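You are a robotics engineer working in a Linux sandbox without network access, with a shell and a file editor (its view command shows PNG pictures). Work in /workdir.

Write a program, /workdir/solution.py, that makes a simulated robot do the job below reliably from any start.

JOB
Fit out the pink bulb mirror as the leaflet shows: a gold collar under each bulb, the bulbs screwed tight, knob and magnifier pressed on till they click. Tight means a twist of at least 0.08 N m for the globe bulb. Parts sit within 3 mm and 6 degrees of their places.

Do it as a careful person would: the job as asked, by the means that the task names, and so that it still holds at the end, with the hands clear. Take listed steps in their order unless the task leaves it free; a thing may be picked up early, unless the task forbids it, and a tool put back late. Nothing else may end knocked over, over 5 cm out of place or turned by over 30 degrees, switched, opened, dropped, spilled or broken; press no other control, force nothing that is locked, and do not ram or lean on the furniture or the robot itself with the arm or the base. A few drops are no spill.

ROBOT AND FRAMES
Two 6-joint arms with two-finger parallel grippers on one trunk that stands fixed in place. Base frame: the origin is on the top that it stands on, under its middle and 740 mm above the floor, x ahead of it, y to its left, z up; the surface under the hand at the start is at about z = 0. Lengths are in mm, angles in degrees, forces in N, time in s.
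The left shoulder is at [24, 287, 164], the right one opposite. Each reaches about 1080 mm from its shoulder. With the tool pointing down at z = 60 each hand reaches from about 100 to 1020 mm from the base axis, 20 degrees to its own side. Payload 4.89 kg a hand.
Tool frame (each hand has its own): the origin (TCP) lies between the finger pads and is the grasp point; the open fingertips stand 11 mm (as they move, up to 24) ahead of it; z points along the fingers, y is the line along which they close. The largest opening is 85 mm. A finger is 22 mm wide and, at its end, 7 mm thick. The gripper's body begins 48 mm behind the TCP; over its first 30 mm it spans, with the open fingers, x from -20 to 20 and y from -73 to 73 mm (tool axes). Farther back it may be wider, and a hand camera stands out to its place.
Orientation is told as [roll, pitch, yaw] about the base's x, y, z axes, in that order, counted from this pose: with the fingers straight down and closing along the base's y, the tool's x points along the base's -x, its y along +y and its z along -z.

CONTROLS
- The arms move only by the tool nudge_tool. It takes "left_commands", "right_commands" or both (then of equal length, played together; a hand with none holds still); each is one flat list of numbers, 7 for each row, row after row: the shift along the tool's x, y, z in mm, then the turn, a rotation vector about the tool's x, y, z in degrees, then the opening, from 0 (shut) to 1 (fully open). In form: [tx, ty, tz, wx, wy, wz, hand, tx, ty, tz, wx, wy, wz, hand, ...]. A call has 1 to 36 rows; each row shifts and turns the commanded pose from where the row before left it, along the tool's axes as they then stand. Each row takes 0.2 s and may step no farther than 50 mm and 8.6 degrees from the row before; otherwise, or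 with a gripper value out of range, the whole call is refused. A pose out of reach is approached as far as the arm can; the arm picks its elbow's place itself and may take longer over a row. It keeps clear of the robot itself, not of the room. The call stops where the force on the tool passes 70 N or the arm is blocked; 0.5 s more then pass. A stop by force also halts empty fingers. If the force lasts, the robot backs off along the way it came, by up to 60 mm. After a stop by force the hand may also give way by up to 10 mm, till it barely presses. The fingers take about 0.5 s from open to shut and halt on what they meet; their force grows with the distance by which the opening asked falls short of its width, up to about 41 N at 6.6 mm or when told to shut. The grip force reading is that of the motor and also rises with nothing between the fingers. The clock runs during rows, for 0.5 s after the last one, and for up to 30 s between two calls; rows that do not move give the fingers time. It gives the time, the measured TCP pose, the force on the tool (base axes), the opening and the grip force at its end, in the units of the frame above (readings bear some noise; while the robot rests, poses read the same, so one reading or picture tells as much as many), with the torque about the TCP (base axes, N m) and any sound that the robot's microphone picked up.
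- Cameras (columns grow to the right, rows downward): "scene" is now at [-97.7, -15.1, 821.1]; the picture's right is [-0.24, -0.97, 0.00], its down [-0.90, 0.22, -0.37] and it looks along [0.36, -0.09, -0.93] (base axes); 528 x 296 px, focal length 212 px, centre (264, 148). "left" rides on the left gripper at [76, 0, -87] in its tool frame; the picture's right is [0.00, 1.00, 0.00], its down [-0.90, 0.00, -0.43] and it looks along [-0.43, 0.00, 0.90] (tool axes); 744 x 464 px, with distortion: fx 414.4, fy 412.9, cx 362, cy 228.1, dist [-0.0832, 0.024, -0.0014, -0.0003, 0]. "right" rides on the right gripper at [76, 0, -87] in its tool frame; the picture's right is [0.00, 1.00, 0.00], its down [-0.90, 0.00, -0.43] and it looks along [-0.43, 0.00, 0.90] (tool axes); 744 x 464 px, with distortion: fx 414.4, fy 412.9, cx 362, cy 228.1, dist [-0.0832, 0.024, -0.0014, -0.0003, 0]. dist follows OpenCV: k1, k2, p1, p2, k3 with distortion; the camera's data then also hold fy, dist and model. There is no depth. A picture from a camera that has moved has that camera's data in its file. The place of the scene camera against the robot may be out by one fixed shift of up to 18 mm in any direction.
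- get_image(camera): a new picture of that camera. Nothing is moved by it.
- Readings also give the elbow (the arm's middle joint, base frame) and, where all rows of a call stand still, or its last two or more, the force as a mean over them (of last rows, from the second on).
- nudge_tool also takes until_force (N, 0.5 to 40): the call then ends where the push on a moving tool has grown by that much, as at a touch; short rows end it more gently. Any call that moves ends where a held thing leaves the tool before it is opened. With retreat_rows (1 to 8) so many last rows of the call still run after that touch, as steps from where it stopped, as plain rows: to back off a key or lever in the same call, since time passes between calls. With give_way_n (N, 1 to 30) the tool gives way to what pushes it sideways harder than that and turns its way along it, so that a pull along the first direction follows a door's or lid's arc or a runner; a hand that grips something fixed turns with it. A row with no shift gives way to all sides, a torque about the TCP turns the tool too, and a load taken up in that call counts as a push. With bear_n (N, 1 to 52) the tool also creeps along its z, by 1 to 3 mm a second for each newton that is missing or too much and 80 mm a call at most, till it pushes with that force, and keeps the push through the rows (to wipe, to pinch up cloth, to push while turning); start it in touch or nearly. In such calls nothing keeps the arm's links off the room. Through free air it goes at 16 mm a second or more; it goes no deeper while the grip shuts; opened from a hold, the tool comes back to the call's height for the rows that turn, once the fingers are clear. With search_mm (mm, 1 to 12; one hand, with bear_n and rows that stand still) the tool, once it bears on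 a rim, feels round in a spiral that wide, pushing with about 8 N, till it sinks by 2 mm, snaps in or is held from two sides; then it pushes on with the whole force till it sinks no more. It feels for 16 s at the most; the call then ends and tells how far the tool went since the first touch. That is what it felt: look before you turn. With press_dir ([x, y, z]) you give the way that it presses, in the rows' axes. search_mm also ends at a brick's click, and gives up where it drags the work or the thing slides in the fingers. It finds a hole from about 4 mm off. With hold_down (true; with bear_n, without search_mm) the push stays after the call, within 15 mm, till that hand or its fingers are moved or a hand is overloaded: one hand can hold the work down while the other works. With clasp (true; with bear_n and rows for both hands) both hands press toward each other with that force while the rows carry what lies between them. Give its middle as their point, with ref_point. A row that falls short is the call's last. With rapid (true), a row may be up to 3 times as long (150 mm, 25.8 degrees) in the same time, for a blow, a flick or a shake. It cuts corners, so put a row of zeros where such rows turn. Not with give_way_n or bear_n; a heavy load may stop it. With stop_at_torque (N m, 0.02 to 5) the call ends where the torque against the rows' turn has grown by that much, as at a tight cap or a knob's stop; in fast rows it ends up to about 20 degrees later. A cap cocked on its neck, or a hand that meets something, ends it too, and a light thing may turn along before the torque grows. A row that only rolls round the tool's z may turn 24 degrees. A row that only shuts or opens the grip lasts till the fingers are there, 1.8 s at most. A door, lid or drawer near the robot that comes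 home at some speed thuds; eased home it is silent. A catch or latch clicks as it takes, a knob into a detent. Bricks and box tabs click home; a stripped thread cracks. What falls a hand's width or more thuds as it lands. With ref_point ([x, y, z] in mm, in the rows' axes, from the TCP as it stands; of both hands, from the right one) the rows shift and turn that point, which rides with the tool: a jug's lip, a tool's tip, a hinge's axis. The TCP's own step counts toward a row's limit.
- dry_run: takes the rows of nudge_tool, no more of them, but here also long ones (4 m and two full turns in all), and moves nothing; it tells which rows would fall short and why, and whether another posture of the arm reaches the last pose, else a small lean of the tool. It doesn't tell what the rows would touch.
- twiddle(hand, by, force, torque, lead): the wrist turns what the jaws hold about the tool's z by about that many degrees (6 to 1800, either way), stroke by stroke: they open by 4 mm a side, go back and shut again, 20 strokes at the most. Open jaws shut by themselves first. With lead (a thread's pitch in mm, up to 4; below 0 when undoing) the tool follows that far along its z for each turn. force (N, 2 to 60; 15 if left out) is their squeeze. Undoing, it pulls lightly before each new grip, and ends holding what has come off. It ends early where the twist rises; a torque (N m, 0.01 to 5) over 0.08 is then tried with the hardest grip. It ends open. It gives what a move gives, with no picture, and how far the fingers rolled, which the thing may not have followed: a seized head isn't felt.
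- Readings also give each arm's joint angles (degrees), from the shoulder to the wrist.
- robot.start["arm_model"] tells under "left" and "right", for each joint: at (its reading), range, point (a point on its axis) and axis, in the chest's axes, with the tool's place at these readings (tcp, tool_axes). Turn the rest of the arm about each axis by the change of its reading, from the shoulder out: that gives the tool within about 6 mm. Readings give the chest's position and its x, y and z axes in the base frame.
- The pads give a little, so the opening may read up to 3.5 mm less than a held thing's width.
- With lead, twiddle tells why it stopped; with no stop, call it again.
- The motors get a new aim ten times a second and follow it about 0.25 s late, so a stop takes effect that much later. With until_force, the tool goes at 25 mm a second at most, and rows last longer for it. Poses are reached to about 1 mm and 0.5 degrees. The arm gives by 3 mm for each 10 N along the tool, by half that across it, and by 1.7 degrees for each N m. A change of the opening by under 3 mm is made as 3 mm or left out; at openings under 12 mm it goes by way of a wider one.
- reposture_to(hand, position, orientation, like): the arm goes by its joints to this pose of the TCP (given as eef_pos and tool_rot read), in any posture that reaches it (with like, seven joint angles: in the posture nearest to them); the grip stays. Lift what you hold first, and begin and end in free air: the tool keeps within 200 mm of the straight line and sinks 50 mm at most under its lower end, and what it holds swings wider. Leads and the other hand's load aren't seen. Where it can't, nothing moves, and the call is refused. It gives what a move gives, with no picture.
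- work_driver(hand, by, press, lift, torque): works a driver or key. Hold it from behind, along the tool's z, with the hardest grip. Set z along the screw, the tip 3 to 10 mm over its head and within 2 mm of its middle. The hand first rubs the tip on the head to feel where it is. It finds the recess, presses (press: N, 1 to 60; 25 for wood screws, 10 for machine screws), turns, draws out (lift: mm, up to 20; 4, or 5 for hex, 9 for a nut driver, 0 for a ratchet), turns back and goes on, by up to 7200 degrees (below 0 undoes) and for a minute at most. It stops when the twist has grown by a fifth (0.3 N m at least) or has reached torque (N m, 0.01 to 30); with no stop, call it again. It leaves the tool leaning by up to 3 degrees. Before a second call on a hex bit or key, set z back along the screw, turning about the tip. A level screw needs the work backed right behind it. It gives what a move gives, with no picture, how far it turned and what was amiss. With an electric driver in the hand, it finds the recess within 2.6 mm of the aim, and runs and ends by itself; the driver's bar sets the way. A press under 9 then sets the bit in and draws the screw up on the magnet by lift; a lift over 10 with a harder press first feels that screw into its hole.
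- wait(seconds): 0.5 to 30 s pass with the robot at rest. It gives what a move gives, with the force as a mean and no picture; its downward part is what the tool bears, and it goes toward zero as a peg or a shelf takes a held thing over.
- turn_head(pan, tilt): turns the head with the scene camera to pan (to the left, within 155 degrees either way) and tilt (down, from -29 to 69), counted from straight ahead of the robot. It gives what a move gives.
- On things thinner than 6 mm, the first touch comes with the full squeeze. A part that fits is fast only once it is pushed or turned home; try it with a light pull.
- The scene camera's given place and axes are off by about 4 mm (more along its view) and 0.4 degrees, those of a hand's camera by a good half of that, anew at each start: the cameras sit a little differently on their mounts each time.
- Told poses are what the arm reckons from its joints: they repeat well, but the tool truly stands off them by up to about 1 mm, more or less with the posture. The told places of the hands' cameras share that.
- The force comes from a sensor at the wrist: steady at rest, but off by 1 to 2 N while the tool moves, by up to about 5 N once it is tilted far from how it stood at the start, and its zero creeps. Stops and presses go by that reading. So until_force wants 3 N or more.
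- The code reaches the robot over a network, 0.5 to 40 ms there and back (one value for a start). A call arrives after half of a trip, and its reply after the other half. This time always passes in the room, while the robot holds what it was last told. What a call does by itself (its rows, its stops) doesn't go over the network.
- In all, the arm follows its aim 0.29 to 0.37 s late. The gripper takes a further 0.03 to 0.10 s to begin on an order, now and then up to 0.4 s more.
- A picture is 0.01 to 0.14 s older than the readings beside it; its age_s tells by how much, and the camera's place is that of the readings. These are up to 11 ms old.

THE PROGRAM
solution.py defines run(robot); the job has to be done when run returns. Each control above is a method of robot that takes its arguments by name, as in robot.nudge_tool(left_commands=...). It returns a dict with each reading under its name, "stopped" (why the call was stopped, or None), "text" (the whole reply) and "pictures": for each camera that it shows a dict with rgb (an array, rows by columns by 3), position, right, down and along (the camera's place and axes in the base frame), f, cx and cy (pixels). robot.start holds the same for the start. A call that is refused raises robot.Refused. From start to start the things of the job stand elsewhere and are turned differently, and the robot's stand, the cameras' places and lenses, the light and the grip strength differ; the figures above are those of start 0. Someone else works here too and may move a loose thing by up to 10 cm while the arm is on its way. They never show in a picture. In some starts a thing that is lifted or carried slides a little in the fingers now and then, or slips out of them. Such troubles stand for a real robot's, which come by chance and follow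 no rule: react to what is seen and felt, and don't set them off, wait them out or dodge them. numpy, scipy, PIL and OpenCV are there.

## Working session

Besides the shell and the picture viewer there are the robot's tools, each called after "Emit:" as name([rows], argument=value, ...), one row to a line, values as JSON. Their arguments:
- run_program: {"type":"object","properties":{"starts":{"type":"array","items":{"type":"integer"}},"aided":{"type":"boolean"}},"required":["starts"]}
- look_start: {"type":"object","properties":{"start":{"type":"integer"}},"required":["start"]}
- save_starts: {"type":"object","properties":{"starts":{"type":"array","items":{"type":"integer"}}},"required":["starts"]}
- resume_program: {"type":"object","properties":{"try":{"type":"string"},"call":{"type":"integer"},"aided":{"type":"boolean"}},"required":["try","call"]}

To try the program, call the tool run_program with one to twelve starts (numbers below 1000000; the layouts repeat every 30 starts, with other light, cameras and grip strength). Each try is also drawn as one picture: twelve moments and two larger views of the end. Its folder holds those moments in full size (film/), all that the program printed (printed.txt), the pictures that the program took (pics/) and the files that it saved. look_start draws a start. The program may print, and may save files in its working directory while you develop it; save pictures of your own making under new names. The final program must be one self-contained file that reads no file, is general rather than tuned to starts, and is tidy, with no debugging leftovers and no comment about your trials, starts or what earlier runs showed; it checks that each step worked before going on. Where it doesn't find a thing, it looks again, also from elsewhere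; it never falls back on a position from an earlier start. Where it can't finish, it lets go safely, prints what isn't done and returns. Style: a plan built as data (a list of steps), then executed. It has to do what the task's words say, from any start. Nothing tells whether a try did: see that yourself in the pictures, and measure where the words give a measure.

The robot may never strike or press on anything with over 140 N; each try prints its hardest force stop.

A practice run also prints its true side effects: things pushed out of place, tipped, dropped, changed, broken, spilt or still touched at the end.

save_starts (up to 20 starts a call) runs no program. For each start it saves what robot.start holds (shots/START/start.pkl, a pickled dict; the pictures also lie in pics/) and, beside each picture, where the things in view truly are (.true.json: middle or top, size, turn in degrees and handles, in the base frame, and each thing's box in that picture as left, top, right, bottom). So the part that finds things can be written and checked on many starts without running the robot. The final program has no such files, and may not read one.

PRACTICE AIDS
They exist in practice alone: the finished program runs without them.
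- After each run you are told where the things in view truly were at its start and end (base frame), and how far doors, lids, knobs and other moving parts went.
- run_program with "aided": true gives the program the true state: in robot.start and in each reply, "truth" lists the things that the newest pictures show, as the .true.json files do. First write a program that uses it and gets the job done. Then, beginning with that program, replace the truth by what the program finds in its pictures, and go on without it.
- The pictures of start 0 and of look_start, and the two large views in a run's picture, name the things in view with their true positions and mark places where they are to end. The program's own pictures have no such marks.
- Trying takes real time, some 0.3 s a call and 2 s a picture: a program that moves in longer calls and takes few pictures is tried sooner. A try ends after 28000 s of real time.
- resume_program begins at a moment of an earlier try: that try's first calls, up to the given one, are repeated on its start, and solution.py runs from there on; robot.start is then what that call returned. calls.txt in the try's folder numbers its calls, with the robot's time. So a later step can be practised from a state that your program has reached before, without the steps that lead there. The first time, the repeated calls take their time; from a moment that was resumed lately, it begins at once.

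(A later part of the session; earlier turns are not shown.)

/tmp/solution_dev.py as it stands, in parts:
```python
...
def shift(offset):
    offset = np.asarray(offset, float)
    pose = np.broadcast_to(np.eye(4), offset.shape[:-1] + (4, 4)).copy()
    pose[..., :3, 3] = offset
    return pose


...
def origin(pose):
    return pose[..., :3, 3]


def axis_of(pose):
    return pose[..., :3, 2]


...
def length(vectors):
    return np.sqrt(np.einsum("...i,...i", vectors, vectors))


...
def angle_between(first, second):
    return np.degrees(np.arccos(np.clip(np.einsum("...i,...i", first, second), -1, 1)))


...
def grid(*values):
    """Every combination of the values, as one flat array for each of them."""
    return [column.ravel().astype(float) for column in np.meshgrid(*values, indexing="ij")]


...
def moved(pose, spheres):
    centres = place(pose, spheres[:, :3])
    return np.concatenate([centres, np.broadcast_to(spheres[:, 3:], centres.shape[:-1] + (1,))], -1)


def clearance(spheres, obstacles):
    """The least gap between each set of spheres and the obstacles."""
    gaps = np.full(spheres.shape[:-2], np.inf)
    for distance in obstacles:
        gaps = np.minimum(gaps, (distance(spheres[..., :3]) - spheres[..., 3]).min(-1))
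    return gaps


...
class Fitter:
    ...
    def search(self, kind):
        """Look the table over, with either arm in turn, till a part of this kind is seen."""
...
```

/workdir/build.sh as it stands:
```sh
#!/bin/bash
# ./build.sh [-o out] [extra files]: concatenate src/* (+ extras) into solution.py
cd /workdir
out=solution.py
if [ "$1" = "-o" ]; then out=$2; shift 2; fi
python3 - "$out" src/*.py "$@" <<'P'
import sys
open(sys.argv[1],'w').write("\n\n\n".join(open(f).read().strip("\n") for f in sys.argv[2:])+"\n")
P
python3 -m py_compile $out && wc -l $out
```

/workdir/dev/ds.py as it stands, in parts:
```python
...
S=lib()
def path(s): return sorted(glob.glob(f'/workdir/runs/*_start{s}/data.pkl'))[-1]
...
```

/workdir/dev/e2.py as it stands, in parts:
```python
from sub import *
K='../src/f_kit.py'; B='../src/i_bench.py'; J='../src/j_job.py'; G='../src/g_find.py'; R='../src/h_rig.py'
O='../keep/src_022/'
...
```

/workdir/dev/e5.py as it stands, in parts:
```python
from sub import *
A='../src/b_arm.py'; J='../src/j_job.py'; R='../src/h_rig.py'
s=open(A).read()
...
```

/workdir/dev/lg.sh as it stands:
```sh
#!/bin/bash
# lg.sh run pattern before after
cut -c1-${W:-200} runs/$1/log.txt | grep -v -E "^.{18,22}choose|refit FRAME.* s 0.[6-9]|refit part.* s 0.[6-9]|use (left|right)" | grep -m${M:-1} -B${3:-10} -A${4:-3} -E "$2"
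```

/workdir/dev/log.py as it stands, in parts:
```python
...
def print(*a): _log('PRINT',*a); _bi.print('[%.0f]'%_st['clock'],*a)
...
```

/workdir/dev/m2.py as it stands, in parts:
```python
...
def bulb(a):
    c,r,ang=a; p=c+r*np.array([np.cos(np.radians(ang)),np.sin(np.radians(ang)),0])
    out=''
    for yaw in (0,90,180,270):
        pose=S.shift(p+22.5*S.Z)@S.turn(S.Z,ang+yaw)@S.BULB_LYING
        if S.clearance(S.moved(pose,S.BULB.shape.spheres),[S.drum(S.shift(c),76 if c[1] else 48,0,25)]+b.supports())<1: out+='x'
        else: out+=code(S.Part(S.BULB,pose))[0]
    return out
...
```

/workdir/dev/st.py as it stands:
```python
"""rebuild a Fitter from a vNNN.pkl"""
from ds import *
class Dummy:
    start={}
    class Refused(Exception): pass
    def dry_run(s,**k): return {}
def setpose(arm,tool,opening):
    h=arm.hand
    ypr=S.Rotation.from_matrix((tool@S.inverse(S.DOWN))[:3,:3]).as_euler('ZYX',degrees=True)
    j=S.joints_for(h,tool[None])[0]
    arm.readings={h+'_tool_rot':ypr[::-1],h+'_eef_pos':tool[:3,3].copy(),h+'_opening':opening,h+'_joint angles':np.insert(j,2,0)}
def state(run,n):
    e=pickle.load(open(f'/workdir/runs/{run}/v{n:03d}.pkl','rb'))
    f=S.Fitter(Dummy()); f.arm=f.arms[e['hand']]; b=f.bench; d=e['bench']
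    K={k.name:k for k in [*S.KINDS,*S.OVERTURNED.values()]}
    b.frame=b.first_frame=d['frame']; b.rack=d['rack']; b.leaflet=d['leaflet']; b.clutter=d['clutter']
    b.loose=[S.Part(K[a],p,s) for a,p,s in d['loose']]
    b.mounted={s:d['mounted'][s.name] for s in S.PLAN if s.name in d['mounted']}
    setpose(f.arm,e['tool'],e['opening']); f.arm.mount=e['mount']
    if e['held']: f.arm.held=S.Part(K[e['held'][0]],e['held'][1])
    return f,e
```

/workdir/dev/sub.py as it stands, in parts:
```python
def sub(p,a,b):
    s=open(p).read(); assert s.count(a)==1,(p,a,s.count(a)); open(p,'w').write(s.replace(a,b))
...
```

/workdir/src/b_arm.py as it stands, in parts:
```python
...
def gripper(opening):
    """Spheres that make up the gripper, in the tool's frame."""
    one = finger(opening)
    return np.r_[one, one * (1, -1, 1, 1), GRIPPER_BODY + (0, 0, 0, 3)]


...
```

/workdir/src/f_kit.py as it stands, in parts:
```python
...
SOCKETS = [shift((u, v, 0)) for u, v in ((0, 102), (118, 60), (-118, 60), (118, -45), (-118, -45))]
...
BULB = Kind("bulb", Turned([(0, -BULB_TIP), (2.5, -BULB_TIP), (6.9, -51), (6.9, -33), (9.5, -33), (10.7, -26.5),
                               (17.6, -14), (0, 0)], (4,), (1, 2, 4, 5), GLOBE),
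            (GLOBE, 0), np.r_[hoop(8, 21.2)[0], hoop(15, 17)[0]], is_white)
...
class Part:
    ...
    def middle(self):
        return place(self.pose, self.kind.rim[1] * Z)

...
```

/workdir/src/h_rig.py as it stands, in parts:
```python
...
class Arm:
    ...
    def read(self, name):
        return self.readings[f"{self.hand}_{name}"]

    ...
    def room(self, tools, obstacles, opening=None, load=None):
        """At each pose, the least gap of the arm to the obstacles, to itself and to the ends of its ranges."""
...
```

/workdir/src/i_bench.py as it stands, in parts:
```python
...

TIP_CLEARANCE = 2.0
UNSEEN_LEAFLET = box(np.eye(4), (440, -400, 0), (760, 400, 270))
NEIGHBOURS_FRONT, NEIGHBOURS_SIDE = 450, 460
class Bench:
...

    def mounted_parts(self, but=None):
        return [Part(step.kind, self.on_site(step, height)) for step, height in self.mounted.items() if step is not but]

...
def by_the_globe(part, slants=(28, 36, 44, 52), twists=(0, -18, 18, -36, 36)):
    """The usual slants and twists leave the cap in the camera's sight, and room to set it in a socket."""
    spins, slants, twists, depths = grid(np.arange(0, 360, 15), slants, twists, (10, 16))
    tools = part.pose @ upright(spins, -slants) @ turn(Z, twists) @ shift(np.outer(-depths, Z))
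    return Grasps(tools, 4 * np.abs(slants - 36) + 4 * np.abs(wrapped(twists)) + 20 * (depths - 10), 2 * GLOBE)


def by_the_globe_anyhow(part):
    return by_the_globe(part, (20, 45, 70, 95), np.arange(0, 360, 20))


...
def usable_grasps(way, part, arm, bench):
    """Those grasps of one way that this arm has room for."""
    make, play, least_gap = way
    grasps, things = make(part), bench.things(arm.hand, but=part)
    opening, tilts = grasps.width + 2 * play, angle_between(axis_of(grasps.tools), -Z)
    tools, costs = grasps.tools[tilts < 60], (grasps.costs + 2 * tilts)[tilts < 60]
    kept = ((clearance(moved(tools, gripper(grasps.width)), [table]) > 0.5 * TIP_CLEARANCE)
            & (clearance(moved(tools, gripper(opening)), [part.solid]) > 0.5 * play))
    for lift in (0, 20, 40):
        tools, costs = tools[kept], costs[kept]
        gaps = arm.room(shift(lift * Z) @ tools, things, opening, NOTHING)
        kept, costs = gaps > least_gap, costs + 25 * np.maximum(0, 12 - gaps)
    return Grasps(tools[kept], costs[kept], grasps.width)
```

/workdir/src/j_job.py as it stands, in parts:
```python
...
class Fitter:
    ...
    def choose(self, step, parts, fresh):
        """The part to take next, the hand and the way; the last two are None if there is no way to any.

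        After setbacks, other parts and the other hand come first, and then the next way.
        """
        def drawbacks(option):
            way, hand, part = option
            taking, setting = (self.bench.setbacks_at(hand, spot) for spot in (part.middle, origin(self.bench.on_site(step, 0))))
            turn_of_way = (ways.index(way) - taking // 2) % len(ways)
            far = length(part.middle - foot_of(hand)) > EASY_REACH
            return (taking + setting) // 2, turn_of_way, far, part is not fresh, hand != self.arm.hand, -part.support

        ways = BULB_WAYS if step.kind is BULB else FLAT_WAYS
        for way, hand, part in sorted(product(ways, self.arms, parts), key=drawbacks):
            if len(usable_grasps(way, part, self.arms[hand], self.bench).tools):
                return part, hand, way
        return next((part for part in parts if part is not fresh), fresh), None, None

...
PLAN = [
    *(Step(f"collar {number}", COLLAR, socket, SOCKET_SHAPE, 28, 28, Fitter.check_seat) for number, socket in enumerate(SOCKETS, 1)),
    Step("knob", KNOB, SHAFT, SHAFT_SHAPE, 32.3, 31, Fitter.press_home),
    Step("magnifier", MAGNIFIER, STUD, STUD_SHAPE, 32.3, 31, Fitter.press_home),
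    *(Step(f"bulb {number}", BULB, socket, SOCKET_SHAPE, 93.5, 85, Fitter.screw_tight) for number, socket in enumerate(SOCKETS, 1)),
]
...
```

```bash
cd /workdir && cat dev/sub.py && python3 - <<'E'
import sys; sys.path.insert(0,'dev')
from sub import *
sub('src/i_bench.py','grid(np.arange(0, 360, 15), slants, twists, (10, 16))','grid(np.arange(0, 360, 10), slants, twists, (10, 16))')
sub('src/i_bench.py','by_the_globe(part, (20, 45, 70, 95), np.arange(0, 360, 20))','by_the_globe(part, np.arange(20, 121, 10), np.arange(0, 360, 10))')
E
cd dev && cat > q6.py <<'E'
from st import *
import re,time
def usable2(way, part, arm, bench, tol):
    make, play, least_gap = way
    grasps, things = make(part), bench.things(arm.hand, but=part)
    opening, tilts = grasps.width + 2 * play, S.angle_between(S.axis_of(grasps.tools), -S.Z)
    tools, costs = grasps.tools[tilts < 60], (grasps.costs + 2 * tilts)[tilts < 60]
    shut=S.moved(tools, S.gripper(grasps.width))
    kept = ((S.clearance(shut, [S.table]) > 0.5 * S.TIP_CLEARANCE) & (S.clearance(shut, [part.solid]) > tol))
    for lift in (0, 20, 40):
        tools, costs = tools[kept], costs[kept]
        gaps = arm.room(S.shift(lift * S.Z) @ tools, things, opening, S.NOTHING)
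        kept, costs = gaps > least_gap, costs + 25 * np.maximum(0, 12 - gaps)
    return kept.sum()
for run,pos in (('037_start107',(460,-268)),('037_start240',(311,-219)),('037_start240',(284,-323)),('037_start109',(552,-208)),('034_start247',(422,-170)),('027_start75',(444,-164)),('021_start42',(474,-278)),('021_start44',(333,-267))):
    t=open(f'/workdir/runs/{run}/log.txt').read()
    m=re.search(r'p(\d+)\] take bulb@\[ *%d'%pos[0],t)
    f,e=state(run,int(m.group(1))+1); b=f.bench
    part=min(b.loose,key=lambda p:S.length(p.middle[:2]-pos)); b.loose=[part]; b.mounted={s:s.home for s in S.PLAN[:7]}
    t=time.process_time()
    print(run,'socket %.0f'%min(S.length((S.origin(b.frame@s)-part.middle)[:2]) for s in S.SOCKETS),[sum(len(S.usable_grasps(way,part,f.arms[h],b).tools) for h in f.arms) for way in S.BULB_WAYS],'%.1fs'%(time.process_time()-t),
      [[int(sum(usable2(way,part,f.arms[h],b,tol) for h in f.arms)) for way in S.BULB_WAYS] for tol in(-1.5,-2.5)])
E
OMP_NUM_THREADS=1 python3 q6.py
```

```text
def sub(p,a,b):
    s=open(p).read(); assert s.count(a)==1,(p,a,s.count(a)); open(p,'w').write(s.replace(a,b))
def between(p,a,b):
    s=open(p).read(); i=s.index(a); return s[i:s.index(b,i)]
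037_start107 socket 99 [0, 0, 12, 0, 8, 0] 3.7s [[0, 0, 0, 0, 8, 0], [0, 0, 12, 0, 24, 0]]
037_start240 socket 82 [0, 0, 53, 0, 53, 0] 4.2s [[0, 0, 35, 0, 53, 0], [0, 0, 53, 0, 86, 0]]
037_start240 socket 187 [0, 0, 42, 0, 41, 0] 3.3s [[0, 0, 19, 0, 41, 0], [0, 0, 42, 0, 78, 0]]
037_start109 socket 199 [0, 0, 18, 0, 1, 0] 3.5s [[0, 0, 1, 0, 1, 0], [0, 0, 18, 0, 21, 0]]
034_start247 socket 75 [0, 0, 24, 0, 20, 0] 4.0s [[0, 0, 12, 0, 20, 0], [0, 0, 24, 0, 44, 0]]
027_start75 socket 133 [2, 0, 58, 4, 42, 0] 3.9s [[2, 0, 20, 4, 42, 12], [2, 0, 58, 4, 97, 12]]
021_start42 socket 211 [2, 4, 18, 0, 23, 16] 4.2s [[2, 4, 7, 0, 23, 24], [2, 4, 18, 0, 105, 24]]
021_start44 socket 121 [0, 0, 28, 0, 33, 0] 3.5s [[0, 0, 12, 0, 33, 0], [0, 0, 28, 0, 83, 0]]
```

```bash
cd /workdir && python3 - <<'E'
import sys; sys.path.insert(0,'dev')
from sub import *
sub('src/i_bench.py','''    kept = ((clearance(moved(tools, gripper(grasps.width)), [table]) > 0.5 * TIP_CLEARANCE)
            & (clearance(moved(tools, gripper(opening)), [part.solid]) > 0.5 * play))
''','''    shut = moved(tools, gripper(grasps.width))
    kept = (clearance(shut, [table]) > 0.5 * TIP_CLEARANCE) & (clearance(shut, [part.solid]) > -PAD_GIVE)
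''')
sub('src/i_bench.py','TIP_CLEARANCE = 2.0\n','TIP_CLEARANCE, PAD_GIVE = 2.0, 2.5\n')
sub('src/i_bench.py','''    def mounted_parts(self, but=None):''','''    def will_be_hemmed_in(self, part):
        """Whether a loose bulb lies so near a socket that a bulb there would be in the hand's way."""
        gaps = length((origin(self.frame @ SOCKETS) - part.middle)[:, :2])
        return part.kind is BULB and gaps.min() < HAND_ROOM

    def mounted_parts(self, but=None):''')
sub('src/i_bench.py','TIP_CLEARANCE, PAD_GIVE = 2.0, 2.5\n','TIP_CLEARANCE, PAD_GIVE, HAND_ROOM = 2.0, 2.5, 125\n')
sub('src/j_job.py','''            turn_of_way = (ways.index(way) - taking // 2) % len(ways)
''','''            turn_of_way = (ways.index(way) - taking // 2) % len(ways) - 2.5 * self.bench.will_be_hemmed_in(part)
''')
sub('src/j_job.py','''        After setbacks, other parts and the other hand come first, and then the next way.''','''        A bulb that would be hemmed in later is worth a worse way now. After setbacks, other parts
        and the other hand come first, and then the next way.''')
E
./build.sh dev/log.py
```

```text
1921 solution.py
```

Emit:
run_program(starts=[122,125,126,129,132,134,143,149,137,120,135,139], aided=true)

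```text
start 122: the program ran to its end; ended at 1173 s after 460 calls; force stops 0; side effects: none; picture: runs/038_start122/film.png
truly, at the start (base frame, mm): mirror frame middle [369.0, -91.0, 26.0], turned -92.0 degrees; bulb collar middle [242.0, 215.0, 7.0], turned 77.0 degrees; bulb collar middle [338.0, 138.0, 7.0], turned -166.0 degrees; bulb collar middle [381.0, 262.0, 7.0], turned -176.0 degrees; bulb collar middle [230.0, 115.0, 7.0], turned 162.0 degrees; bulb collar middle [450.0, 287.0, 7.0], turned -66.0 degrees; globe bulb middle [71.0, -144.0, 17.0], turned 172.0 degrees; globe bulb middle [407.0, -425.0, 17.0], turned -33.0 degrees; globe bulb middle [505.0, -385.0, 17.0], turned -101.0 degrees; dimmer knob middle [423.0, 150.0, 10.0], turned 142.0 degrees; round magnifier middle [588.0, 196.0, 7.0], turned 60.0 degrees; mirror leaflet middle [624.0, -75.0, 133.0], turned -90.0 degrees; grommet cover middle [417.0, 375.0, 7.0], turned -90.0 degrees; cable grommet middle [437.0, 455.0, 10.0], turned -90.0 degrees; bulb rack middle [355.0, -320.0, 15.0], turned -90.0 degrees
truly, at the end (base frame, mm): mirror frame middle [367.0, -90.0, 26.0], turned -92.0 degrees; bulb collar middle [327.0, 29.0, 35.0], turned 85.0 degrees; bulb collar middle [433.0, 25.0, 35.0], turned -148.0 degrees; bulb collar middle [423.0, -211.0, 35.0], turned 151.0 degrees; bulb collar middle [317.0, -206.0, 35.0], turned -159.0 degrees; bulb collar middle [469.0, -95.0, 35.0], turned -77.0 degrees; globe bulb middle [469.0, -94.0, 68.0], turned -87.0 degrees; globe bulb middle [317.0, -206.0, 68.0], turned -142.0 degrees; globe bulb middle [327.0, 30.0, 68.0], turned -142.0 degrees; globe bulb middle [432.0, 25.0, 68.0], turned 19.0 degrees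; globe bulb middle [422.0, -210.0, 68.0], turned 0.0 degrees; dimmer knob middle [261.0, -148.0, 41.0], turned 110.0 degrees; round magnifier middle [268.0, -31.0, 38.0], turned 18.0 degrees; grommet cover middle [417.0, 375.0, 7.0], turned -90.0 degrees; pin block middle [302.0, 460.0, 10.0], turned -90.0 degrees; cable grommet middle [437.0, 455.0, 10.0], turned -90.0 degrees
[1173] The mirror is fitted out.

start 125: the program ran to its end; ended at 1219 s after 498 calls; force stops 0; side effects: none; picture: runs/038_start125/film.png
truly, at the start (base frame, mm): mirror frame middle [250.0, -93.0, 26.0], turned 104.0 degrees; bulb collar middle [167.0, 148.0, 7.0], turned 28.0 degrees; bulb collar middle [404.0, 259.0, 7.0], turned -88.0 degrees; bulb collar middle [195.0, 253.0, 7.0], turned -143.0 degrees; bulb collar middle [457.0, 187.0, 7.0], turned 146.0 degrees; bulb collar middle [467.0, 98.0, 7.0], turned -111.0 degrees; globe bulb middle [276.0, -385.0, 17.0], turned -38.0 degrees; globe bulb middle [436.0, -386.0, 18.0], turned 33.0 degrees; globe bulb middle [463.0, -141.0, 17.0], turned -88.0 degrees; dimmer knob middle [306.0, 165.0, 10.0], turned 110.0 degrees; round magnifier middle [541.0, 269.0, 7.0], turned -10.0 degrees; mirror leaflet middle [624.0, -80.0, 133.0], turned -92.0 degrees; grommet cover middle [417.0, 375.0, 7.0], turned -90.0 degrees; cable grommet middle [437.0, 455.0, 10.0], turned -90.0 degrees; bulb rack middle [355.0, -320.0, 15.0], turned -90.0 degrees; pin block middle [302.0, 460.0, 10.0], turned -90.0 degrees
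truly, at the end (base frame, mm): mirror frame middle [241.0, -94.0, 26.0], turned 105.0 degrees; bulb collar middle [254.0, 32.0, 35.0], turned 44.0 degrees; bulb collar middle [143.0, -121.0, 35.0], turned -153.0 degrees; bulb collar middle [316.0, -195.0, 35.0], turned 173.0 degrees; bulb collar middle [153.0, 4.0, 35.0], turned 110.0 degrees; bulb collar middle [215.0, -224.0, 35.0], turned -145.0 degrees; globe bulb middle [316.0, -195.0, 68.0], turned 99.0 degrees; globe bulb middle [215.0, -223.0, 68.0], turned -157.0 degrees; globe bulb middle [254.0, 32.0, 68.0], turned -93.0 degrees; globe bulb middle [143.0, -121.0, 68.0], turned 112.0 degrees; globe bulb middle [152.0, 4.0, 68.0], turned -55.0 degrees; dimmer knob middle [325.0, -6.0, 41.0], turned 114.0 degrees; round magnifier middle [354.0, -120.0, 38.0], turned -65.0 degrees; bulb rack middle [355.0, -320.0, 15.0], turned -90.0 degrees; mirror leaflet middle [624.0, -80.0, 133.0], turned -92.0 degrees
[786] bulb 3: the bulb leaned in its socket and had to be set upright
[1219] The mirror is fitted out.

start 126: the program ran to its end; ended at 1157 s after 466 calls; force stops 0; side effects: none; picture: runs/038_start126/film.png
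truly, at the start (base frame, mm): mirror frame middle [367.0, 28.0, 26.0], turned -90.0 degrees; bulb collar middle [56.0, 254.0, 7.0], turned 118.0 degrees; bulb collar middle [180.0, 289.0, 7.0], turned -63.0 degrees; bulb collar middle [409.0, 319.0, 7.0], turned 161.0 degrees; bulb collar middle [121.0, 173.0, 7.0], turned -137.0 degrees; bulb collar middle [323.0, 331.0, 7.0], turned 20.0 degrees; globe bulb middle [366.0, -304.0, 17.0], turned -142.0 degrees; globe bulb middle [244.0, -173.0, 17.0], turned 13.0 degrees; globe bulb middle [586.0, -300.0, 17.0], turned -72.0 degrees; globe bulb middle [73.0, -251.0, 17.0], turned -180.0 degrees; globe bulb middle [258.0, -321.0, 17.0], turned -39.0 degrees; dimmer knob middle [455.0, 229.0, 10.0], turned 124.0 degrees; round magnifier middle [393.0, 225.0, 7.0], turned -90.0 degrees; mirror leaflet middle [630.0, 123.0, 133.0], turned -90.0 degrees; bulb rack middle [355.0, -220.0, 15.0], turned -90.0 degrees; grommet cover middle [417.0, 475.0, 7.0], turned -90.0 degrees
truly, at the end (base frame, mm): mirror frame middle [364.0, 27.0, 26.0], turned -90.0 degrees; bulb collar middle [320.0, -92.0, 35.0], turned 69.0 degrees; bulb collar middle [319.0, 144.0, 35.0], turned -92.0 degrees; bulb collar middle [467.0, 28.0, 35.0], turned 126.0 degrees; bulb collar middle [423.0, 146.0, 35.0], turned -136.0 degrees; bulb collar middle [425.0, -91.0, 35.0], turned -81.0 degrees; globe bulb middle [318.0, 145.0, 68.0], turned -56.0 degrees; globe bulb middle [466.0, 28.0, 68.0], turned -76.0 degrees; globe bulb middle [320.0, -91.0, 68.0], turned -12.0 degrees; globe bulb middle [425.0, -91.0, 68.0], turned -156.0 degrees; globe bulb middle [423.0, 145.0, 68.0], turned -92.0 degrees; dimmer knob middle [261.0, -36.0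, 41.0], turned 94.0 degrees; round magnifier middle [262.0, 81.0, 38.0], turned -122.0 degrees; bulb rack middle [355.0, -220.0, 15.0], turned -90.0 degrees
[1157] The mirror is fitted out.

start 129: the program ran to its end; ended at 1146 s after 475 calls; force stops 0; side effects: none; picture: runs/038_start129/film.png
truly, at the start (base frame, mm): mirror frame middle [330.0, -75.0, 26.0], turned -90.0 degrees; bulb collar middle [388.0, 282.0, 7.0], turned -8.0 degrees; bulb collar middle [459.0, 232.0, 7.0], turned 85.0 degrees; bulb collar middle [338.0, 159.0, 7.0], turned -8.0 degrees; bulb collar middle [280.0, 245.0, 7.0], turned 85.0 degrees; bulb collar middle [541.0, 228.0, 7.0], turned 101.0 degrees; globe bulb middle [276.0, -433.0, 17.0], turned 163.0 degrees; globe bulb middle [480.0, -423.0, 17.0], turned -67.0 degrees; globe bulb middle [115.0, -165.0, 17.0], turned -91.0 degrees; globe bulb middle [348.0, -255.0, 17.0], turned -168.0 degrees; globe bulb middle [496.0, -273.0, 17.0], turned -1.0 degrees; dimmer knob middle [456.0, 118.0, 10.0], turned -78.0 degrees; round magnifier middle [128.0, 101.0, 7.0], turned -81.0 degrees; mirror leaflet middle [624.0, -75.0, 133.0], turned -90.0 degrees; bulb rack middle [355.0, -320.0, 15.0], turned -90.0 degrees
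truly, at the end (base frame, mm): mirror frame middle [329.0, -75.0, 26.0], turned -90.0 degrees; bulb collar middle [389.0, 43.0, 35.0], turned -19.0 degrees; bulb collar middle [431.0, -76.0, 35.0], turned 76.0 degrees; bulb collar middle [285.0, 42.0, 35.0], turned -17.0 degrees; bulb collar middle [284.0, -194.0, 35.0], turned 35.0 degrees; bulb collar middle [388.0, -194.0, 35.0], turned 71.0 degrees; globe bulb middle [284.0, 43.0, 68.0], turned -58.0 degrees; globe bulb middle [284.0, -193.0, 68.0], turned -9.0 degrees; globe bulb middle [389.0, 42.0, 68.0], turned 171.0 degrees; globe bulb middle [431.0, -76.0, 68.0], turned -60.0 degrees; globe bulb middle [389.0, -194.0, 68.0], turned -44.0 degrees; dimmer knob middle [225.0, -137.0, 41.0], turned -122.0 degrees; round magnifier middle [227.0, -20.0, 38.0], turned -61.0 degrees; bulb rack middle [355.0, -320.0, 15.0], turned -90.0 degrees; mirror leaflet middle [624.0, -75.0, 133.0], turned -90.0 degrees
[1146] The mirror is fitted out.

start 132: the program ran to its end; ended at 1180 s after 483 calls; force stops 0; side effects: none; picture: runs/038_start132/film.png
truly, at the start (base frame, mm): mirror frame middle [219.0, -50.0, 26.0], turned 176.0 degrees; bulb collar middle [347.0, 223.0, 7.0], turned -83.0 degrees; bulb collar middle [430.0, 185.0, 7.0], turned 138.0 degrees; bulb collar middle [272.0, 248.0, 7.0], turned -118.0 degrees; bulb collar middle [326.0, 342.0, 7.0], turned -90.0 degrees; bulb collar middle [412.0, 340.0, 7.0], turned 100.0 degrees; globe bulb middle [189.0, -270.0, 46.0], turned -90.0 degrees; globe bulb middle [346.0, -381.0, 17.0], turned 7.0 degrees; globe bulb middle [305.0, -270.0, 46.0], turned -90.0 degrees; globe bulb middle [467.0, -292.0, 17.0], turned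 -82.0 degrees; dimmer knob middle [203.0, 268.0, 10.0], turned -139.0 degrees; round magnifier middle [521.0, 300.0, 7.0], turned 110.0 degrees; mirror leaflet middle [574.0, -25.0, 133.0], turned -90.0 degrees; grommet cover middle [367.0, 425.0, 7.0], turned -90.0 degrees; bulb rack middle [305.0, -270.0, 15.0], turned -90.0 degrees; cable grommet middle [387.0, 505.0, 10.0], turned -90.0 degrees
truly, at the end (base frame, mm): mirror frame middle [245.0, -45.0, 26.0], turned 174.0 degrees; bulb collar middle [121.0, -94.0, 35.0], turned -109.0 degrees; bulb collar middle [357.0, -116.0, 35.0], turned 102.0 degrees; bulb collar middle [235.0, -147.0, 35.0], turned -154.0 degrees; bulb collar middle [132.0, 11.0, 35.0], turned -135.0 degrees; bulb collar middle [367.0, -11.0, 35.0], turned 78.0 degrees; globe bulb middle [235.0, -146.0, 68.0], turned -66.0 degrees; globe bulb middle [367.0, -12.0, 68.0], turned -71.0 degrees; globe bulb middle [122.0, -93.0, 68.0], turned -146.0 degrees; globe bulb middle [132.0, 11.0, 68.0], turned 10.0 degrees; globe bulb middle [357.0, -116.0, 68.0], turned 132.0 degrees; dimmer knob middle [193.0, 65.0, 41.0], turned -177.0 degrees; round magnifier middle [310.0, 51.0, 38.0], turned 75.0 degrees; bulb rack middle [305.0, -270.0, 15.0], turned -90.0 degrees; mirror leaflet middle [574.0, -25.0, 133.0], turned -90.0 degrees
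[1180] The mirror is fitted out.

start 134: the program ran to its end; ended at 1252 s after 496 calls; force stops 0; side effects: none; picture: runs/038_start134/film.png
truly, at the start (base frame, mm): mirror frame middle [239.0, -83.0, 26.0], turned 177.0 degrees; bulb collar middle [412.0, 126.0, 7.0], turned -58.0 degrees; bulb collar middle [610.0, 171.0, 7.0], turned 170.0 degrees; bulb collar middle [474.0, -167.0, 7.0], turned 6.0 degrees; bulb collar middle [415.0, 220.0, 7.0], turned -75.0 degrees; bulb collar middle [275.0, 238.0, 7.0], turned -122.0 degrees; globe bulb middle [317.0, -271.0, 17.0], turned 163.0 degrees; globe bulb middle [481.0, -25.0, 17.0], turned 34.0 degrees; globe bulb middle [374.0, -431.0, 17.0], turned -11.0 degrees; dimmer knob middle [343.0, 143.0, 10.0], turned -118.0 degrees; round magnifier middle [229.0, 110.0, 7.0], turned -2.0 degrees; mirror leaflet middle [625.0, -98.0, 133.0], turned -91.0 degrees; bulb rack middle [355.0, -320.0, 15.0], turned -90.0 degrees
truly, at the end (base frame, mm): mirror frame middle [245.0, -83.0, 26.0], turned 178.0 degrees; bulb collar middle [241.0, -185.0, 35.0], turned -120.0 degrees; bulb collar middle [129.0, -33.0, 35.0], turned -107.0 degrees; bulb collar middle [361.0, -148.0, 35.0], turned 3.0 degrees; bulb collar middle [125.0, -138.0, 35.0], turned -157.0 degrees; bulb collar middle [365.0, -43.0, 35.0], turned -154.0 degrees; globe bulb middle [365.0, -43.0, 68.0], turned 91.0 degrees; globe bulb middle [361.0, -148.0, 68.0], turned 31.0 degrees; globe bulb middle [125.0, -138.0, 68.0], turned 1.0 degrees; globe bulb middle [241.0, -185.0, 68.0], turned 2.0 degrees; globe bulb middle [129.0, -33.0, 68.0], turned -80.0 degrees; dimmer knob middle [187.0, 23.0, 41.0], turned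 -129.0 degrees; round magnifier middle [304.0, 17.0, 38.0], turned -4.0 degrees; bulb rack middle [355.0, -320.0, 15.0], turned -90.0 degrees; mirror leaflet middle [625.0, -98.0, 133.0], turned -91.0 degrees
[1252] The mirror is fitted out.

start 143: the program ran to its end; ended at 1182 s after 476 calls; force stops 0; side effects: none; picture: runs/038_start143/film.png
truly, at the start (base frame, mm): mirror frame middle [330.0, -75.0, 26.0], turned -90.0 degrees; bulb collar middle [318.0, 152.0, 7.0], turned 113.0 degrees; bulb collar middle [61.0, 82.0, 7.0], turned 176.0 degrees; bulb collar middle [442.0, 315.0, 7.0], turned -90.0 degrees; bulb collar middle [168.0, 209.0, 7.0], turned -92.0 degrees; bulb collar middle [483.0, 117.0, 7.0], turned -5.0 degrees; globe bulb middle [559.0, -349.0, 17.0], turned -47.0 degrees; globe bulb middle [80.0, -258.0, 17.0], turned 141.0 degrees; globe bulb middle [327.0, -254.0, 17.0], turned -21.0 degrees; globe bulb middle [217.0, -285.0, 46.0], turned -86.0 degrees; globe bulb middle [367.0, -378.0, 17.0], turned -150.0 degrees; dimmer knob middle [421.0, 108.0, 10.0], turned -137.0 degrees; round magnifier middle [452.0, 209.0, 7.0], turned -135.0 degrees; mirror leaflet middle [624.0, -54.0, 133.0], turned -90.0 degrees; bulb rack middle [355.0, -320.0, 15.0], turned -90.0 degrees; grommet cover middle [417.0, 375.0, 7.0], turned -90.0 degrees
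truly, at the end (base frame, mm): mirror frame middle [328.0, -74.0, 26.0], turned -90.0 degrees; bulb collar middle [282.0, -192.0, 35.0], turned 93.0 degrees; bulb collar middle [283.0, 43.0, 35.0], turned -164.0 degrees; bulb collar middle [429.0, -75.0, 35.0], turned -100.0 degrees; bulb collar middle [388.0, 44.0, 35.0], turned -152.0 degrees; bulb collar middle [387.0, -193.0, 35.0], turned -8.0 degrees; globe bulb middle [388.0, 43.0, 68.0], turned -75.0 degrees; globe bulb middle [283.0, 44.0, 68.0], turned 126.0 degrees; globe bulb middle [388.0, -193.0, 68.0], turned 3.0 degrees; globe bulb middle [430.0, -75.0, 68.0], turned -73.0 degrees; globe bulb middle [283.0, -192.0, 68.0], turned 49.0 degrees; dimmer knob middle [224.0, -136.0, 41.0], turned 174.0 degrees; round magnifier middle [226.0, -19.0, 38.0], turned -165.0 degrees; bulb rack middle [355.0, -320.0, 15.0], turned -90.0 degrees; mirror leaflet middle [624.0, -54.0, 133.0], turned -90.0 degrees
[1182] The mirror is fitted out.

start 149: the program ran to its end; ended at 1315 s after 523 calls; force stops 0; side effects: none; picture: runs/038_start149/film.png
truly, at the start (base frame, mm): mirror frame middle [320.0, -55.0, 26.0], turned -89.0 degrees; bulb collar middle [473.0, 242.0, 7.0], turned -83.0 degrees; bulb collar middle [297.0, 252.0, 7.0], turned -123.0 degrees; bulb collar middle [104.0, 254.0, 7.0], turned -79.0 degrees; bulb collar middle [385.0, 243.0, 7.0], turned 136.0 degrees; bulb collar middle [357.0, 150.0, 7.0], turned -76.0 degrees; globe bulb middle [57.0, -241.0, 17.0], turned 171.0 degrees; globe bulb middle [255.0, -252.0, 17.0], turned -162.0 degrees; globe bulb middle [412.0, -458.0, 17.0], turned -74.0 degrees; globe bulb middle [410.0, -265.0, 28.0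], turned -162.0 degrees; dimmer knob middle [136.0, 142.0, 10.0], turned 137.0 degrees; round magnifier middle [573.0, 223.0, 7.0], turned -11.0 degrees; mirror leaflet middle [607.0, -54.0, 133.0], turned -85.0 degrees; bulb rack middle [355.0, -320.0, 15.0], turned -90.0 degrees; nylon roller middle [352.0, 340.0, 4.0], turned -90.0 degrees; grommet cover middle [417.0, 375.0, 7.0], turned -90.0 degrees
truly, at the end (base frame, mm): mirror frame middle [318.0, -54.0, 26.0], turned -89.0 degrees; bulb collar middle [420.0, -53.0, 35.0], turned -122.0 degrees; bulb collar middle [375.0, 65.0, 35.0], turned -172.0 degrees; bulb collar middle [271.0, 63.0, 35.0], turned -97.0 degrees; bulb collar middle [381.0, -171.0, 35.0], turned 48.0 degrees; bulb collar middle [276.0, -173.0, 35.0], turned -75.0 degrees; globe bulb middle [276.0, -173.0, 68.0], turned 98.0 degrees; globe bulb middle [376.0, 65.0, 68.0], turned -135.0 degrees; globe bulb middle [420.0, -52.0, 68.0], turned -91.0 degrees; globe bulb middle [271.0, 63.0, 68.0], turned -53.0 degrees; globe bulb middle [381.0, -171.0, 68.0], turned -44.0 degrees; dimmer knob middle [215.0, -118.0, 41.0], turned 77.0 degrees; round magnifier middle [215.0, -1.0, 38.0], turned -61.0 degrees; bulb rack middle [355.0, -320.0, 15.0], turned -90.0 degrees; mirror leaflet middle [607.0, -54.0, 133.0], turned -85.0 degrees
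[1315] The mirror is fitted out.

start 137: the program ran to its end; ended at 1282 s after 507 calls; force stops 0; side effects: none; picture: runs/038_start137/film.png
truly, at the start (base frame, mm): mirror frame middle [343.0, -72.0, 26.0], turned -89.0 degrees; bulb collar middle [189.0, 238.0, 7.0], turned -148.0 degrees; bulb collar middle [340.0, 150.0, 7.0], turned -106.0 degrees; bulb collar middle [307.0, 287.0, 7.0], turned 9.0 degrees; bulb collar middle [222.0, 133.0, 7.0], turned 144.0 degrees; bulb collar middle [454.0, 171.0, 7.0], turned 130.0 degrees; globe bulb middle [99.0, -165.0, 17.0], turned -150.0 degrees; globe bulb middle [595.0, -319.0, 17.0], turned 19.0 degrees; globe bulb middle [279.0, -433.0, 17.0], turned -60.0 degrees; globe bulb middle [478.0, -272.0, 17.0], turned 22.0 degrees; globe bulb middle [464.0, -408.0, 17.0], turned 119.0 degrees; dimmer knob middle [527.0, 207.0, 10.0], turned -77.0 degrees; round magnifier middle [437.0, 263.0, 7.0], turned -100.0 degrees; mirror leaflet middle [622.0, -63.0, 133.0], turned -89.0 degrees; grommet cover middle [417.0, 375.0, 7.0], turned -90.0 degrees; bulb rack middle [355.0, -320.0, 15.0], turned -90.0 degrees
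truly, at the end (base frame, mm): mirror frame middle [342.0, -71.0, 26.0], turned -89.0 degrees; bulb collar middle [295.0, 46.0, 35.0], turned -172.0 degrees; bulb collar middle [444.0, -69.0, 35.0], turned -85.0 degrees; bulb collar middle [300.0, -191.0, 35.0], turned -40.0 degrees; bulb collar middle [400.0, 47.0, 35.0], turned 175.0 degrees; bulb collar middle [405.0, -188.0, 35.0], turned 100.0 degrees; globe bulb middle [405.0, -188.0, 68.0], turned 78.0 degrees; globe bulb middle [295.0, 46.0, 68.0], turned -28.0 degrees; globe bulb middle [300.0, -190.0, 68.0], turned 35.0 degrees; globe bulb middle [444.0, -69.0, 68.0], turned -60.0 degrees; globe bulb middle [400.0, 48.0, 68.0], turned -91.0 degrees; dimmer knob middle [240.0, -136.0, 41.0], turned -146.0 degrees; round magnifier middle [239.0, -19.0, 38.0], turned -150.0 degrees; bulb rack middle [355.0, -320.0, 15.0], turned -90.0 degrees; mirror leaflet middle [622.0, -63.0, 133.0], turned -89.0 degrees
[219] collar 4: the collar isn't seen where it was
[1282] The mirror is fitted out.

start 120: the program ran to its end; ended at 1214 s after 482 calls; force stops 0; side effects: none; picture: runs/038_start120/film.png
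truly, at the start (base frame, mm): mirror frame middle [280.0, -25.0, 26.0], turned -90.0 degrees; bulb collar middle [247.0, 295.0, 7.0], turned -74.0 degrees; bulb collar middle [133.0, 314.0, 7.0], turned 39.0 degrees; bulb collar middle [497.0, 220.0, 7.0], turned 104.0 degrees; bulb collar middle [87.0, 147.0, 7.0], turned -29.0 degrees; bulb collar middle [243.0, 187.0, 7.0], turned -36.0 degrees; globe bulb middle [87.0, -187.0, 17.0], turned 41.0 degrees; globe bulb middle [267.0, -320.0, 17.0], turned -162.0 degrees; globe bulb middle [324.0, -225.0, 17.0], turned -35.0 degrees; globe bulb middle [322.0, -399.0, 17.0], turned 40.0 degrees; dimmer knob middle [330.0, 266.0, 10.0], turned 37.0 degrees; round magnifier middle [399.0, 226.0, 7.0], turned -79.0 degrees; mirror leaflet middle [562.0, -48.0, 133.0], turned -90.0 degrees; bulb rack middle [305.0, -270.0, 15.0], turned -90.0 degrees; grommet cover middle [367.0, 425.0, 7.0], turned -90.0 degrees
truly, at the end (base frame, mm): mirror frame middle [280.0, -26.0, 26.0], turned -90.0 degrees; bulb collar middle [339.0, -144.0, 35.0], turned 156.0 degrees; bulb collar middle [235.0, 93.0, 35.0], turned 39.0 degrees; bulb collar middle [381.0, -27.0, 35.0], turned 83.0 degrees; bulb collar middle [234.0, -144.0, 35.0], turned -49.0 degrees; bulb collar middle [340.0, 92.0, 35.0], turned -66.0 degrees; globe bulb middle [235.0, 92.0, 68.0], turned -77.0 degrees; globe bulb middle [234.0, -144.0, 68.0], turned 172.0 degrees; globe bulb middle [340.0, 92.0, 68.0], turned 179.0 degrees; globe bulb middle [382.0, -26.0, 68.0], turned -89.0 degrees; globe bulb middle [339.0, -144.0, 68.0], turned -130.0 degrees; dimmer knob middle [175.0, -88.0, 41.0], turned -12.0 degrees; round magnifier middle [178.0, 29.0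, 38.0], turned -99.0 degrees; bulb rack middle [305.0, -271.0, 15.0], turned -90.0 degrees; mirror leaflet middle [562.0, -48.0, 133.0], turned -90.0 degrees
[1214] The mirror is fitted out.

start 135: the program ran to its end; ended at 1141 s after 481 calls; force stops 0; side effects: none; picture: runs/038_start135/film.png
truly, at the start (base frame, mm): mirror frame middle [284.0, 14.0, 26.0], turned -4.0 degrees; bulb collar middle [283.0, 246.0, 7.0], turned 30.0 degrees; bulb collar middle [364.0, 276.0, 7.0], turned -10.0 degrees; bulb collar middle [389.0, 371.0, 7.0], turned -116.0 degrees; bulb collar middle [497.0, 395.0, 7.0], turned -149.0 degrees; bulb collar middle [433.0, 259.0, 7.0], turned 88.0 degrees; globe bulb middle [132.0, -288.0, 17.0], turned -119.0 degrees; globe bulb middle [297.0, -220.0, 46.0], turned -90.0 degrees; globe bulb middle [430.0, -165.0, 17.0], turned 153.0 degrees; globe bulb middle [393.0, -316.0, 17.0], turned -136.0 degrees; globe bulb middle [237.0, -334.0, 17.0], turned -68.0 degrees; round magnifier middle [525.0, 270.0, 7.0], turned 114.0 degrees; mirror leaflet middle [614.0, -32.0, 133.0], turned -90.0 degrees; bulb rack middle [355.0, -220.0, 15.0], turned -90.0 degrees; grommet cover middle [417.0, 475.0, 7.0], turned -90.0 degrees; cable grommet middle [437.0, 555.0, 10.0], turned -90.0 degrees
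truly, at the end (base frame, mm): mirror frame middle [284.0, 14.0, 26.0], turned -4.0 degrees; bulb collar middle [291.0, 116.0, 35.0], turned 16.0 degrees; bulb collar middle [163.0, -23.0, 35.0], turned -48.0 degrees; bulb collar middle [407.0, 66.0, 35.0], turned 169.0 degrees; bulb collar middle [171.0, 83.0, 35.0], turned 177.0 degrees; bulb collar middle [399.0, -39.0, 35.0], turned 65.0 degrees; globe bulb middle [171.0, 82.0, 68.0], turned -73.0 degrees; globe bulb middle [292.0, 116.0, 68.0], turned -34.0 degrees; globe bulb middle [399.0, -39.0, 68.0], turned -168.0 degrees; globe bulb middle [164.0, -22.0, 68.0], turned -34.0 degrees; globe bulb middle [406.0, 66.0, 68.0], turned -112.0 degrees; dimmer knob middle [339.0, -94.0, 41.0], turned -61.0 degrees; round magnifier middle [222.0, -84.0, 38.0], turned 60.0 degrees; bulb rack middle [355.0, -220.0, 15.0], turned -90.0 degrees; mirror leaflet middle [614.0, -32.0, 133.0], turned -90.0 degrees
[96] collar 1: the collar isn't seen where it was
[1141] The mirror is fitted out.

start 139: the program ran to its end; ended at 1196 s after 480 calls; force stops 0; side effects: none; picture: runs/038_start139/film.png
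truly, at the start (base frame, mm): mirror frame middle [330.0, 25.0, 26.0], turned -90.0 degrees; bulb collar middle [75.0, 177.0, 7.0], turned 143.0 degrees; bulb collar middle [236.0, 335.0, 7.0], turned 124.0 degrees; bulb collar middle [441.0, 252.0, 7.0], turned -135.0 degrees; bulb collar middle [234.0, 241.0, 7.0], turned 34.0 degrees; bulb collar middle [356.0, 279.0, 7.0], turned 32.0 degrees; globe bulb middle [348.0, -362.0, 17.0], turned -54.0 degrees; globe bulb middle [525.0, -341.0, 17.0], turned -138.0 degrees; globe bulb middle [212.0, -307.0, 17.0], turned -23.0 degrees; globe bulb middle [537.0, -209.0, 17.0], turned -74.0 degrees; globe bulb middle [85.0, -101.0, 17.0], turned -137.0 degrees; dimmer knob middle [507.0, 275.0, 10.0], turned -62.0 degrees; round magnifier middle [529.0, 360.0, 7.0], turned 93.0 degrees; mirror leaflet middle [624.0, 25.0, 133.0], turned -90.0 degrees; grommet cover middle [417.0, 475.0, 7.0], turned -90.0 degrees; bulb rack middle [355.0, -220.0, 15.0], turned -90.0 degrees
truly, at the end (base frame, mm): mirror frame middle [328.0, 26.0, 26.0], turned -90.0 degrees; bulb collar middle [283.0, -91.0, 35.0], turned 64.0 degrees; bulb collar middle [283.0, 144.0, 35.0], turned 123.0 degrees; bulb collar middle [388.0, -91.0, 35.0], turned 156.0 degrees; bulb collar middle [387.0, 144.0, 35.0], turned -6.0 degrees; bulb collar middle [430.0, 27.0, 35.0], turned -18.0 degrees; globe bulb middle [388.0, 144.0, 68.0], turned -127.0 degrees; globe bulb middle [283.0, 144.0, 68.0], turned -29.0 degrees; globe bulb middle [388.0, -92.0, 68.0], turned 148.0 degrees; globe bulb middle [283.0, -92.0, 68.0], turned 161.0 degrees; globe bulb middle [430.0, 26.0, 68.0], turned 144.0 degrees; dimmer knob middle [224.0, -36.0, 41.0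], turned -122.0 degrees; round magnifier middle [226.0, 81.0, 38.0], turned 63.0 degrees; bulb rack middle [355.0, -220.0, 15.0], turned -90.0 degrees; mirror leaflet middle [624.0, 25.0, 133.0], turned -90.0 degrees
[1196] The mirror is fitted out.
```

```bash
cd /workdir && W=230 dev/lg.sh 038_start125 "leaned" 24 16; cat runs/03[78]*/log.txt | grep "   held" | awk '{for(i=1;i<=NF;i++) if($i=="s") print $(i+1)}' | sort -n | head -20 | tr '\n' ' '; cat runs/03[78]*/log.txt | grep -c "   held";  cat runs/03[78]*/log.txt | grep -o "aside [0-9.]*" | sort -k2 -n | tail -12 | tr '\n' ' '; grep -c search_mm runs/03[78]*/log.txt | grep -v ":0"
```

```text
[ 336  639.9 p67]  -> confirm [153.    4.9  94.1] aside 0.7 h 94.1 err [-1.1  0.6  0.6] tilt 0/0 cpu 0.5
[ 338  643.0 p67]    nudge_tool right {'until_force': 10} [153.2, 5.2, 137.1] F [0.6, 1.0, -0.3] op 61.2  
[ 339  647.5 p67]    nudge_tool right {'until_force': 5} [153.2, 5.5, 102.7] F [0.1, 0.9, -0.4] op 61.2  
[ 340  723.5 p67]    twiddle right {'by': 1500, 'force': 15, 'torque': 0.2, 'lead': 2.8} [152.9, 3.9, 96.0] F [-0.2, 1.0, 0.4] op 64.4 the twist at the wrist rose to the torque asked fo {'fingers rolled': 1079.0, 'strokes': 8}
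[ 345  728.3 p68] confirm bulb 2 v68 87.5
[ 345  728.3 p68]  -> confirm [152.1   4.3  85.2] aside 0.3 h 85.2 err [-0.7  0.5  0.7] tilt 0/0 cpu 0.3
[ 345  728.3 p68] inspect bulb@[ 271. -401.   22.]/0.83
[ 351  737.7 p70]  -> inspect bulb@[ 271. -401.   23.]/0.87 err [-1.5 -0.5  0.4] tilt 72/72 cpu 1.2
[ 351  737.7 p70] take bulb@[ 271. -401.   23.]/0.87 (by_the_globe 7 4)
[ 356  747.1 p71]    nudge_tool right {'until_force': 10} [273.3, -405.0, 61.8] F [1.9, 0.6, 2.8] op 59.1  
[ 357  748.2 p71]    nudge_tool right {'until_force': 10} [274.2, -405.5, 60.6] F [2.1, 0.9, 2.4] op 59.1  
[ 358  749.2 p71]    nudge_tool right {'until_force': 10} [273.5, -404.1, 60.5] F [2.1, 1.0, 2.6] op 59.1  
[ 359  753.1 p71]    nudge_tool right {'until_force': 5} [274.3, -404.9, 30.9] F [2.1, 0.7, 2.4] op 59.1  
[ 361  755.6 p71]  -> take  op 44.1 axis [-6.4 -4.6 -6.2] cpu 0.5
[ 361  755.6 p71] set_on bulb 3
[ 364  760.5 p72]    held [-1.  -0.2 11.6] moved [-1.1  0.5  1.4] 3.7 deg s 0.80 err [-1.4  0.5  0.4] tilt 3/3
[ 365  762.1 p72]    nudge_tool right {'until_force': 10} [224.7, -226.3, 132.1] F [2.0, 1.7, 0.2] op 44.1  
[ 366  763.4 p72]    nudge_tool right {'until_force': 10} [224.7, -226.2, 119.2] F [1.8, 1.1, 0.9] op 44.1  
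[ 367  766.4 p72]    nudge_tool right {'until_force': 5} [224.8, -226.4, 100.6] F [2.4, 2.0, -4.8] op 44.1 stopped in row 12 (right hand): the force on the t 
[ 373  774.3 p73] confirm bulb 3 v73 99.5
[ 373  774.3 p73]  -> confirm [ 218.1 -212.6   92.8] aside 10.9 h 92.8 err [-2.8 -6.3  0.3] tilt 0/13 cpu 0.3
[ 375  777.4 p73]    nudge_tool right {'until_force': 10} [218.7, -211.3, 134.2] F [-0.1, 0.9, -1.4] op 61.2  
[ 376  781.8 p73]    nudge_tool right {'until_force': 5} [217.8, -212.3, 99.3] F [0.1, 0.8, -2.3] op 61.2  
[ 378  785.8 p73]    nudge_tool right {'until_force': 10} [216.3, -223.0, 101.0] F [1.2, -2.1, 0.4] op 44.4  
[ 378  785.8 p73] PRINT bulb 3: the bulb leaned in its socket and had to be set upright
[ 378  785.8 p73] back_off
[ 384  792.6 p74] confirm bulb 3 v74 99.5
[ 384  792.6 p74]  -> confirm [ 216.  -223.1   93.5] aside 0.4 h 93.5 err [-0.9 -0.4  0. ] tilt 0/0 cpu 0.3
[ 386  795.4 p74]    nudge_tool right {'until_force': 10} [216.0, -222.8, 136.5] F [0.4, 1.1, 0.6] op 61.2  
[ 387  799.9 p74]    nudge_tool right {'until_force': 5} [216.0, -223.4, 102.5] F [0.8, 0.4, -0.5] op 61.2  
[ 388  863.2 p74]    twiddle right {'by': 1500, 'force': 15, 'torque': 0.2, 'lead': 2.8} [215.5, -222.9, 95.5] F [0.2, 1.1, -0.2] op 64.4  {'fingers rolled': 930.0, 'strokes': 6}
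[ 389  889.1 p74]    twiddle right {'by': 1500, 'force': 15, 'torque': 0.2, 'lead': 2.8} [214.8, -222.9, 95.5] F [0.3, 1.1, -0.4] op 64.8 the twist at the wrist rose to the torque asked fo {'fingers rolled': 133.0, 'strokes': 3}
[ 394  893.8 p75] confirm bulb 3 v75 87.5
[ 394  893.8 p75]  -> confirm [ 213.7 -222.8   85.7] aside 0.2 h 85.7 err [-1.1  0.3  1.2] tilt 0/0 cpu 0.4
[ 394  893.8 p75] inspect bulb@[ 435. -404.   16.]/0.46
[ 400  901.8 p77]  -> inspect bulb@[ 431. -402.   22.]/0.83 err [-1.5  0.   0. ] tilt 77/78 cpu 0.8
[ 400  901.8 p77] take bulb@[ 431. -402.   22.]/0.83 (by_the_globe 7 4)
[ 405  909.1 p78]    nudge_tool right {'until_force': 10} [430.2, -408.4, 58.8] F [1.9, 0.9, 3.6] op 59.1  
[ 406  913.0 p78]    nudge_tool right {'until_force': 5} [430.4, -408.5, 29.1] F [1.7, 0.6, 4.0] op 59.1  
[ 408  915.5 p78]  -> take  op 44.4 axis [-5.9 -0.1 -8.1] cpu 0.4
[ 408  915.5 p78] set_on bulb 4
0.63 0.63 0.65 0.67 0.67 0.67 0.68 0.68 0.68 0.69 0.69 0.70 0.70 0.70 0.70 0.70 0.70 0.70 0.70 0.71 288
aside 1.1 aside 1.1 aside 1.1 aside 1.1 aside 1.1 aside 1.2 aside 1.3 aside 1.4 aside 1.5 aside 1.6 aside 2.0 aside 10.9 runs/037_start100/log.txt:1
runs/037_start101/log.txt:1
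runs/037_start106/log.txt:2
runs/037_start107/log.txt:1
runs/037_start109/log.txt:1
runs/037_start110/log.txt:2
runs/037_start112/log.txt:2
runs/037_start116/log.txt:1
runs/037_start128/log.txt:1
runs/037_start286/log.txt:2
runs/038_start120/log.txt:1
runs/038_start125/log.txt:2
runs/038_start126/log.txt:1
runs/038_start129/log.txt:1
runs/038_start132/log.txt:2
runs/038_start139/log.txt:2
runs/038_start149/log.txt:1
```

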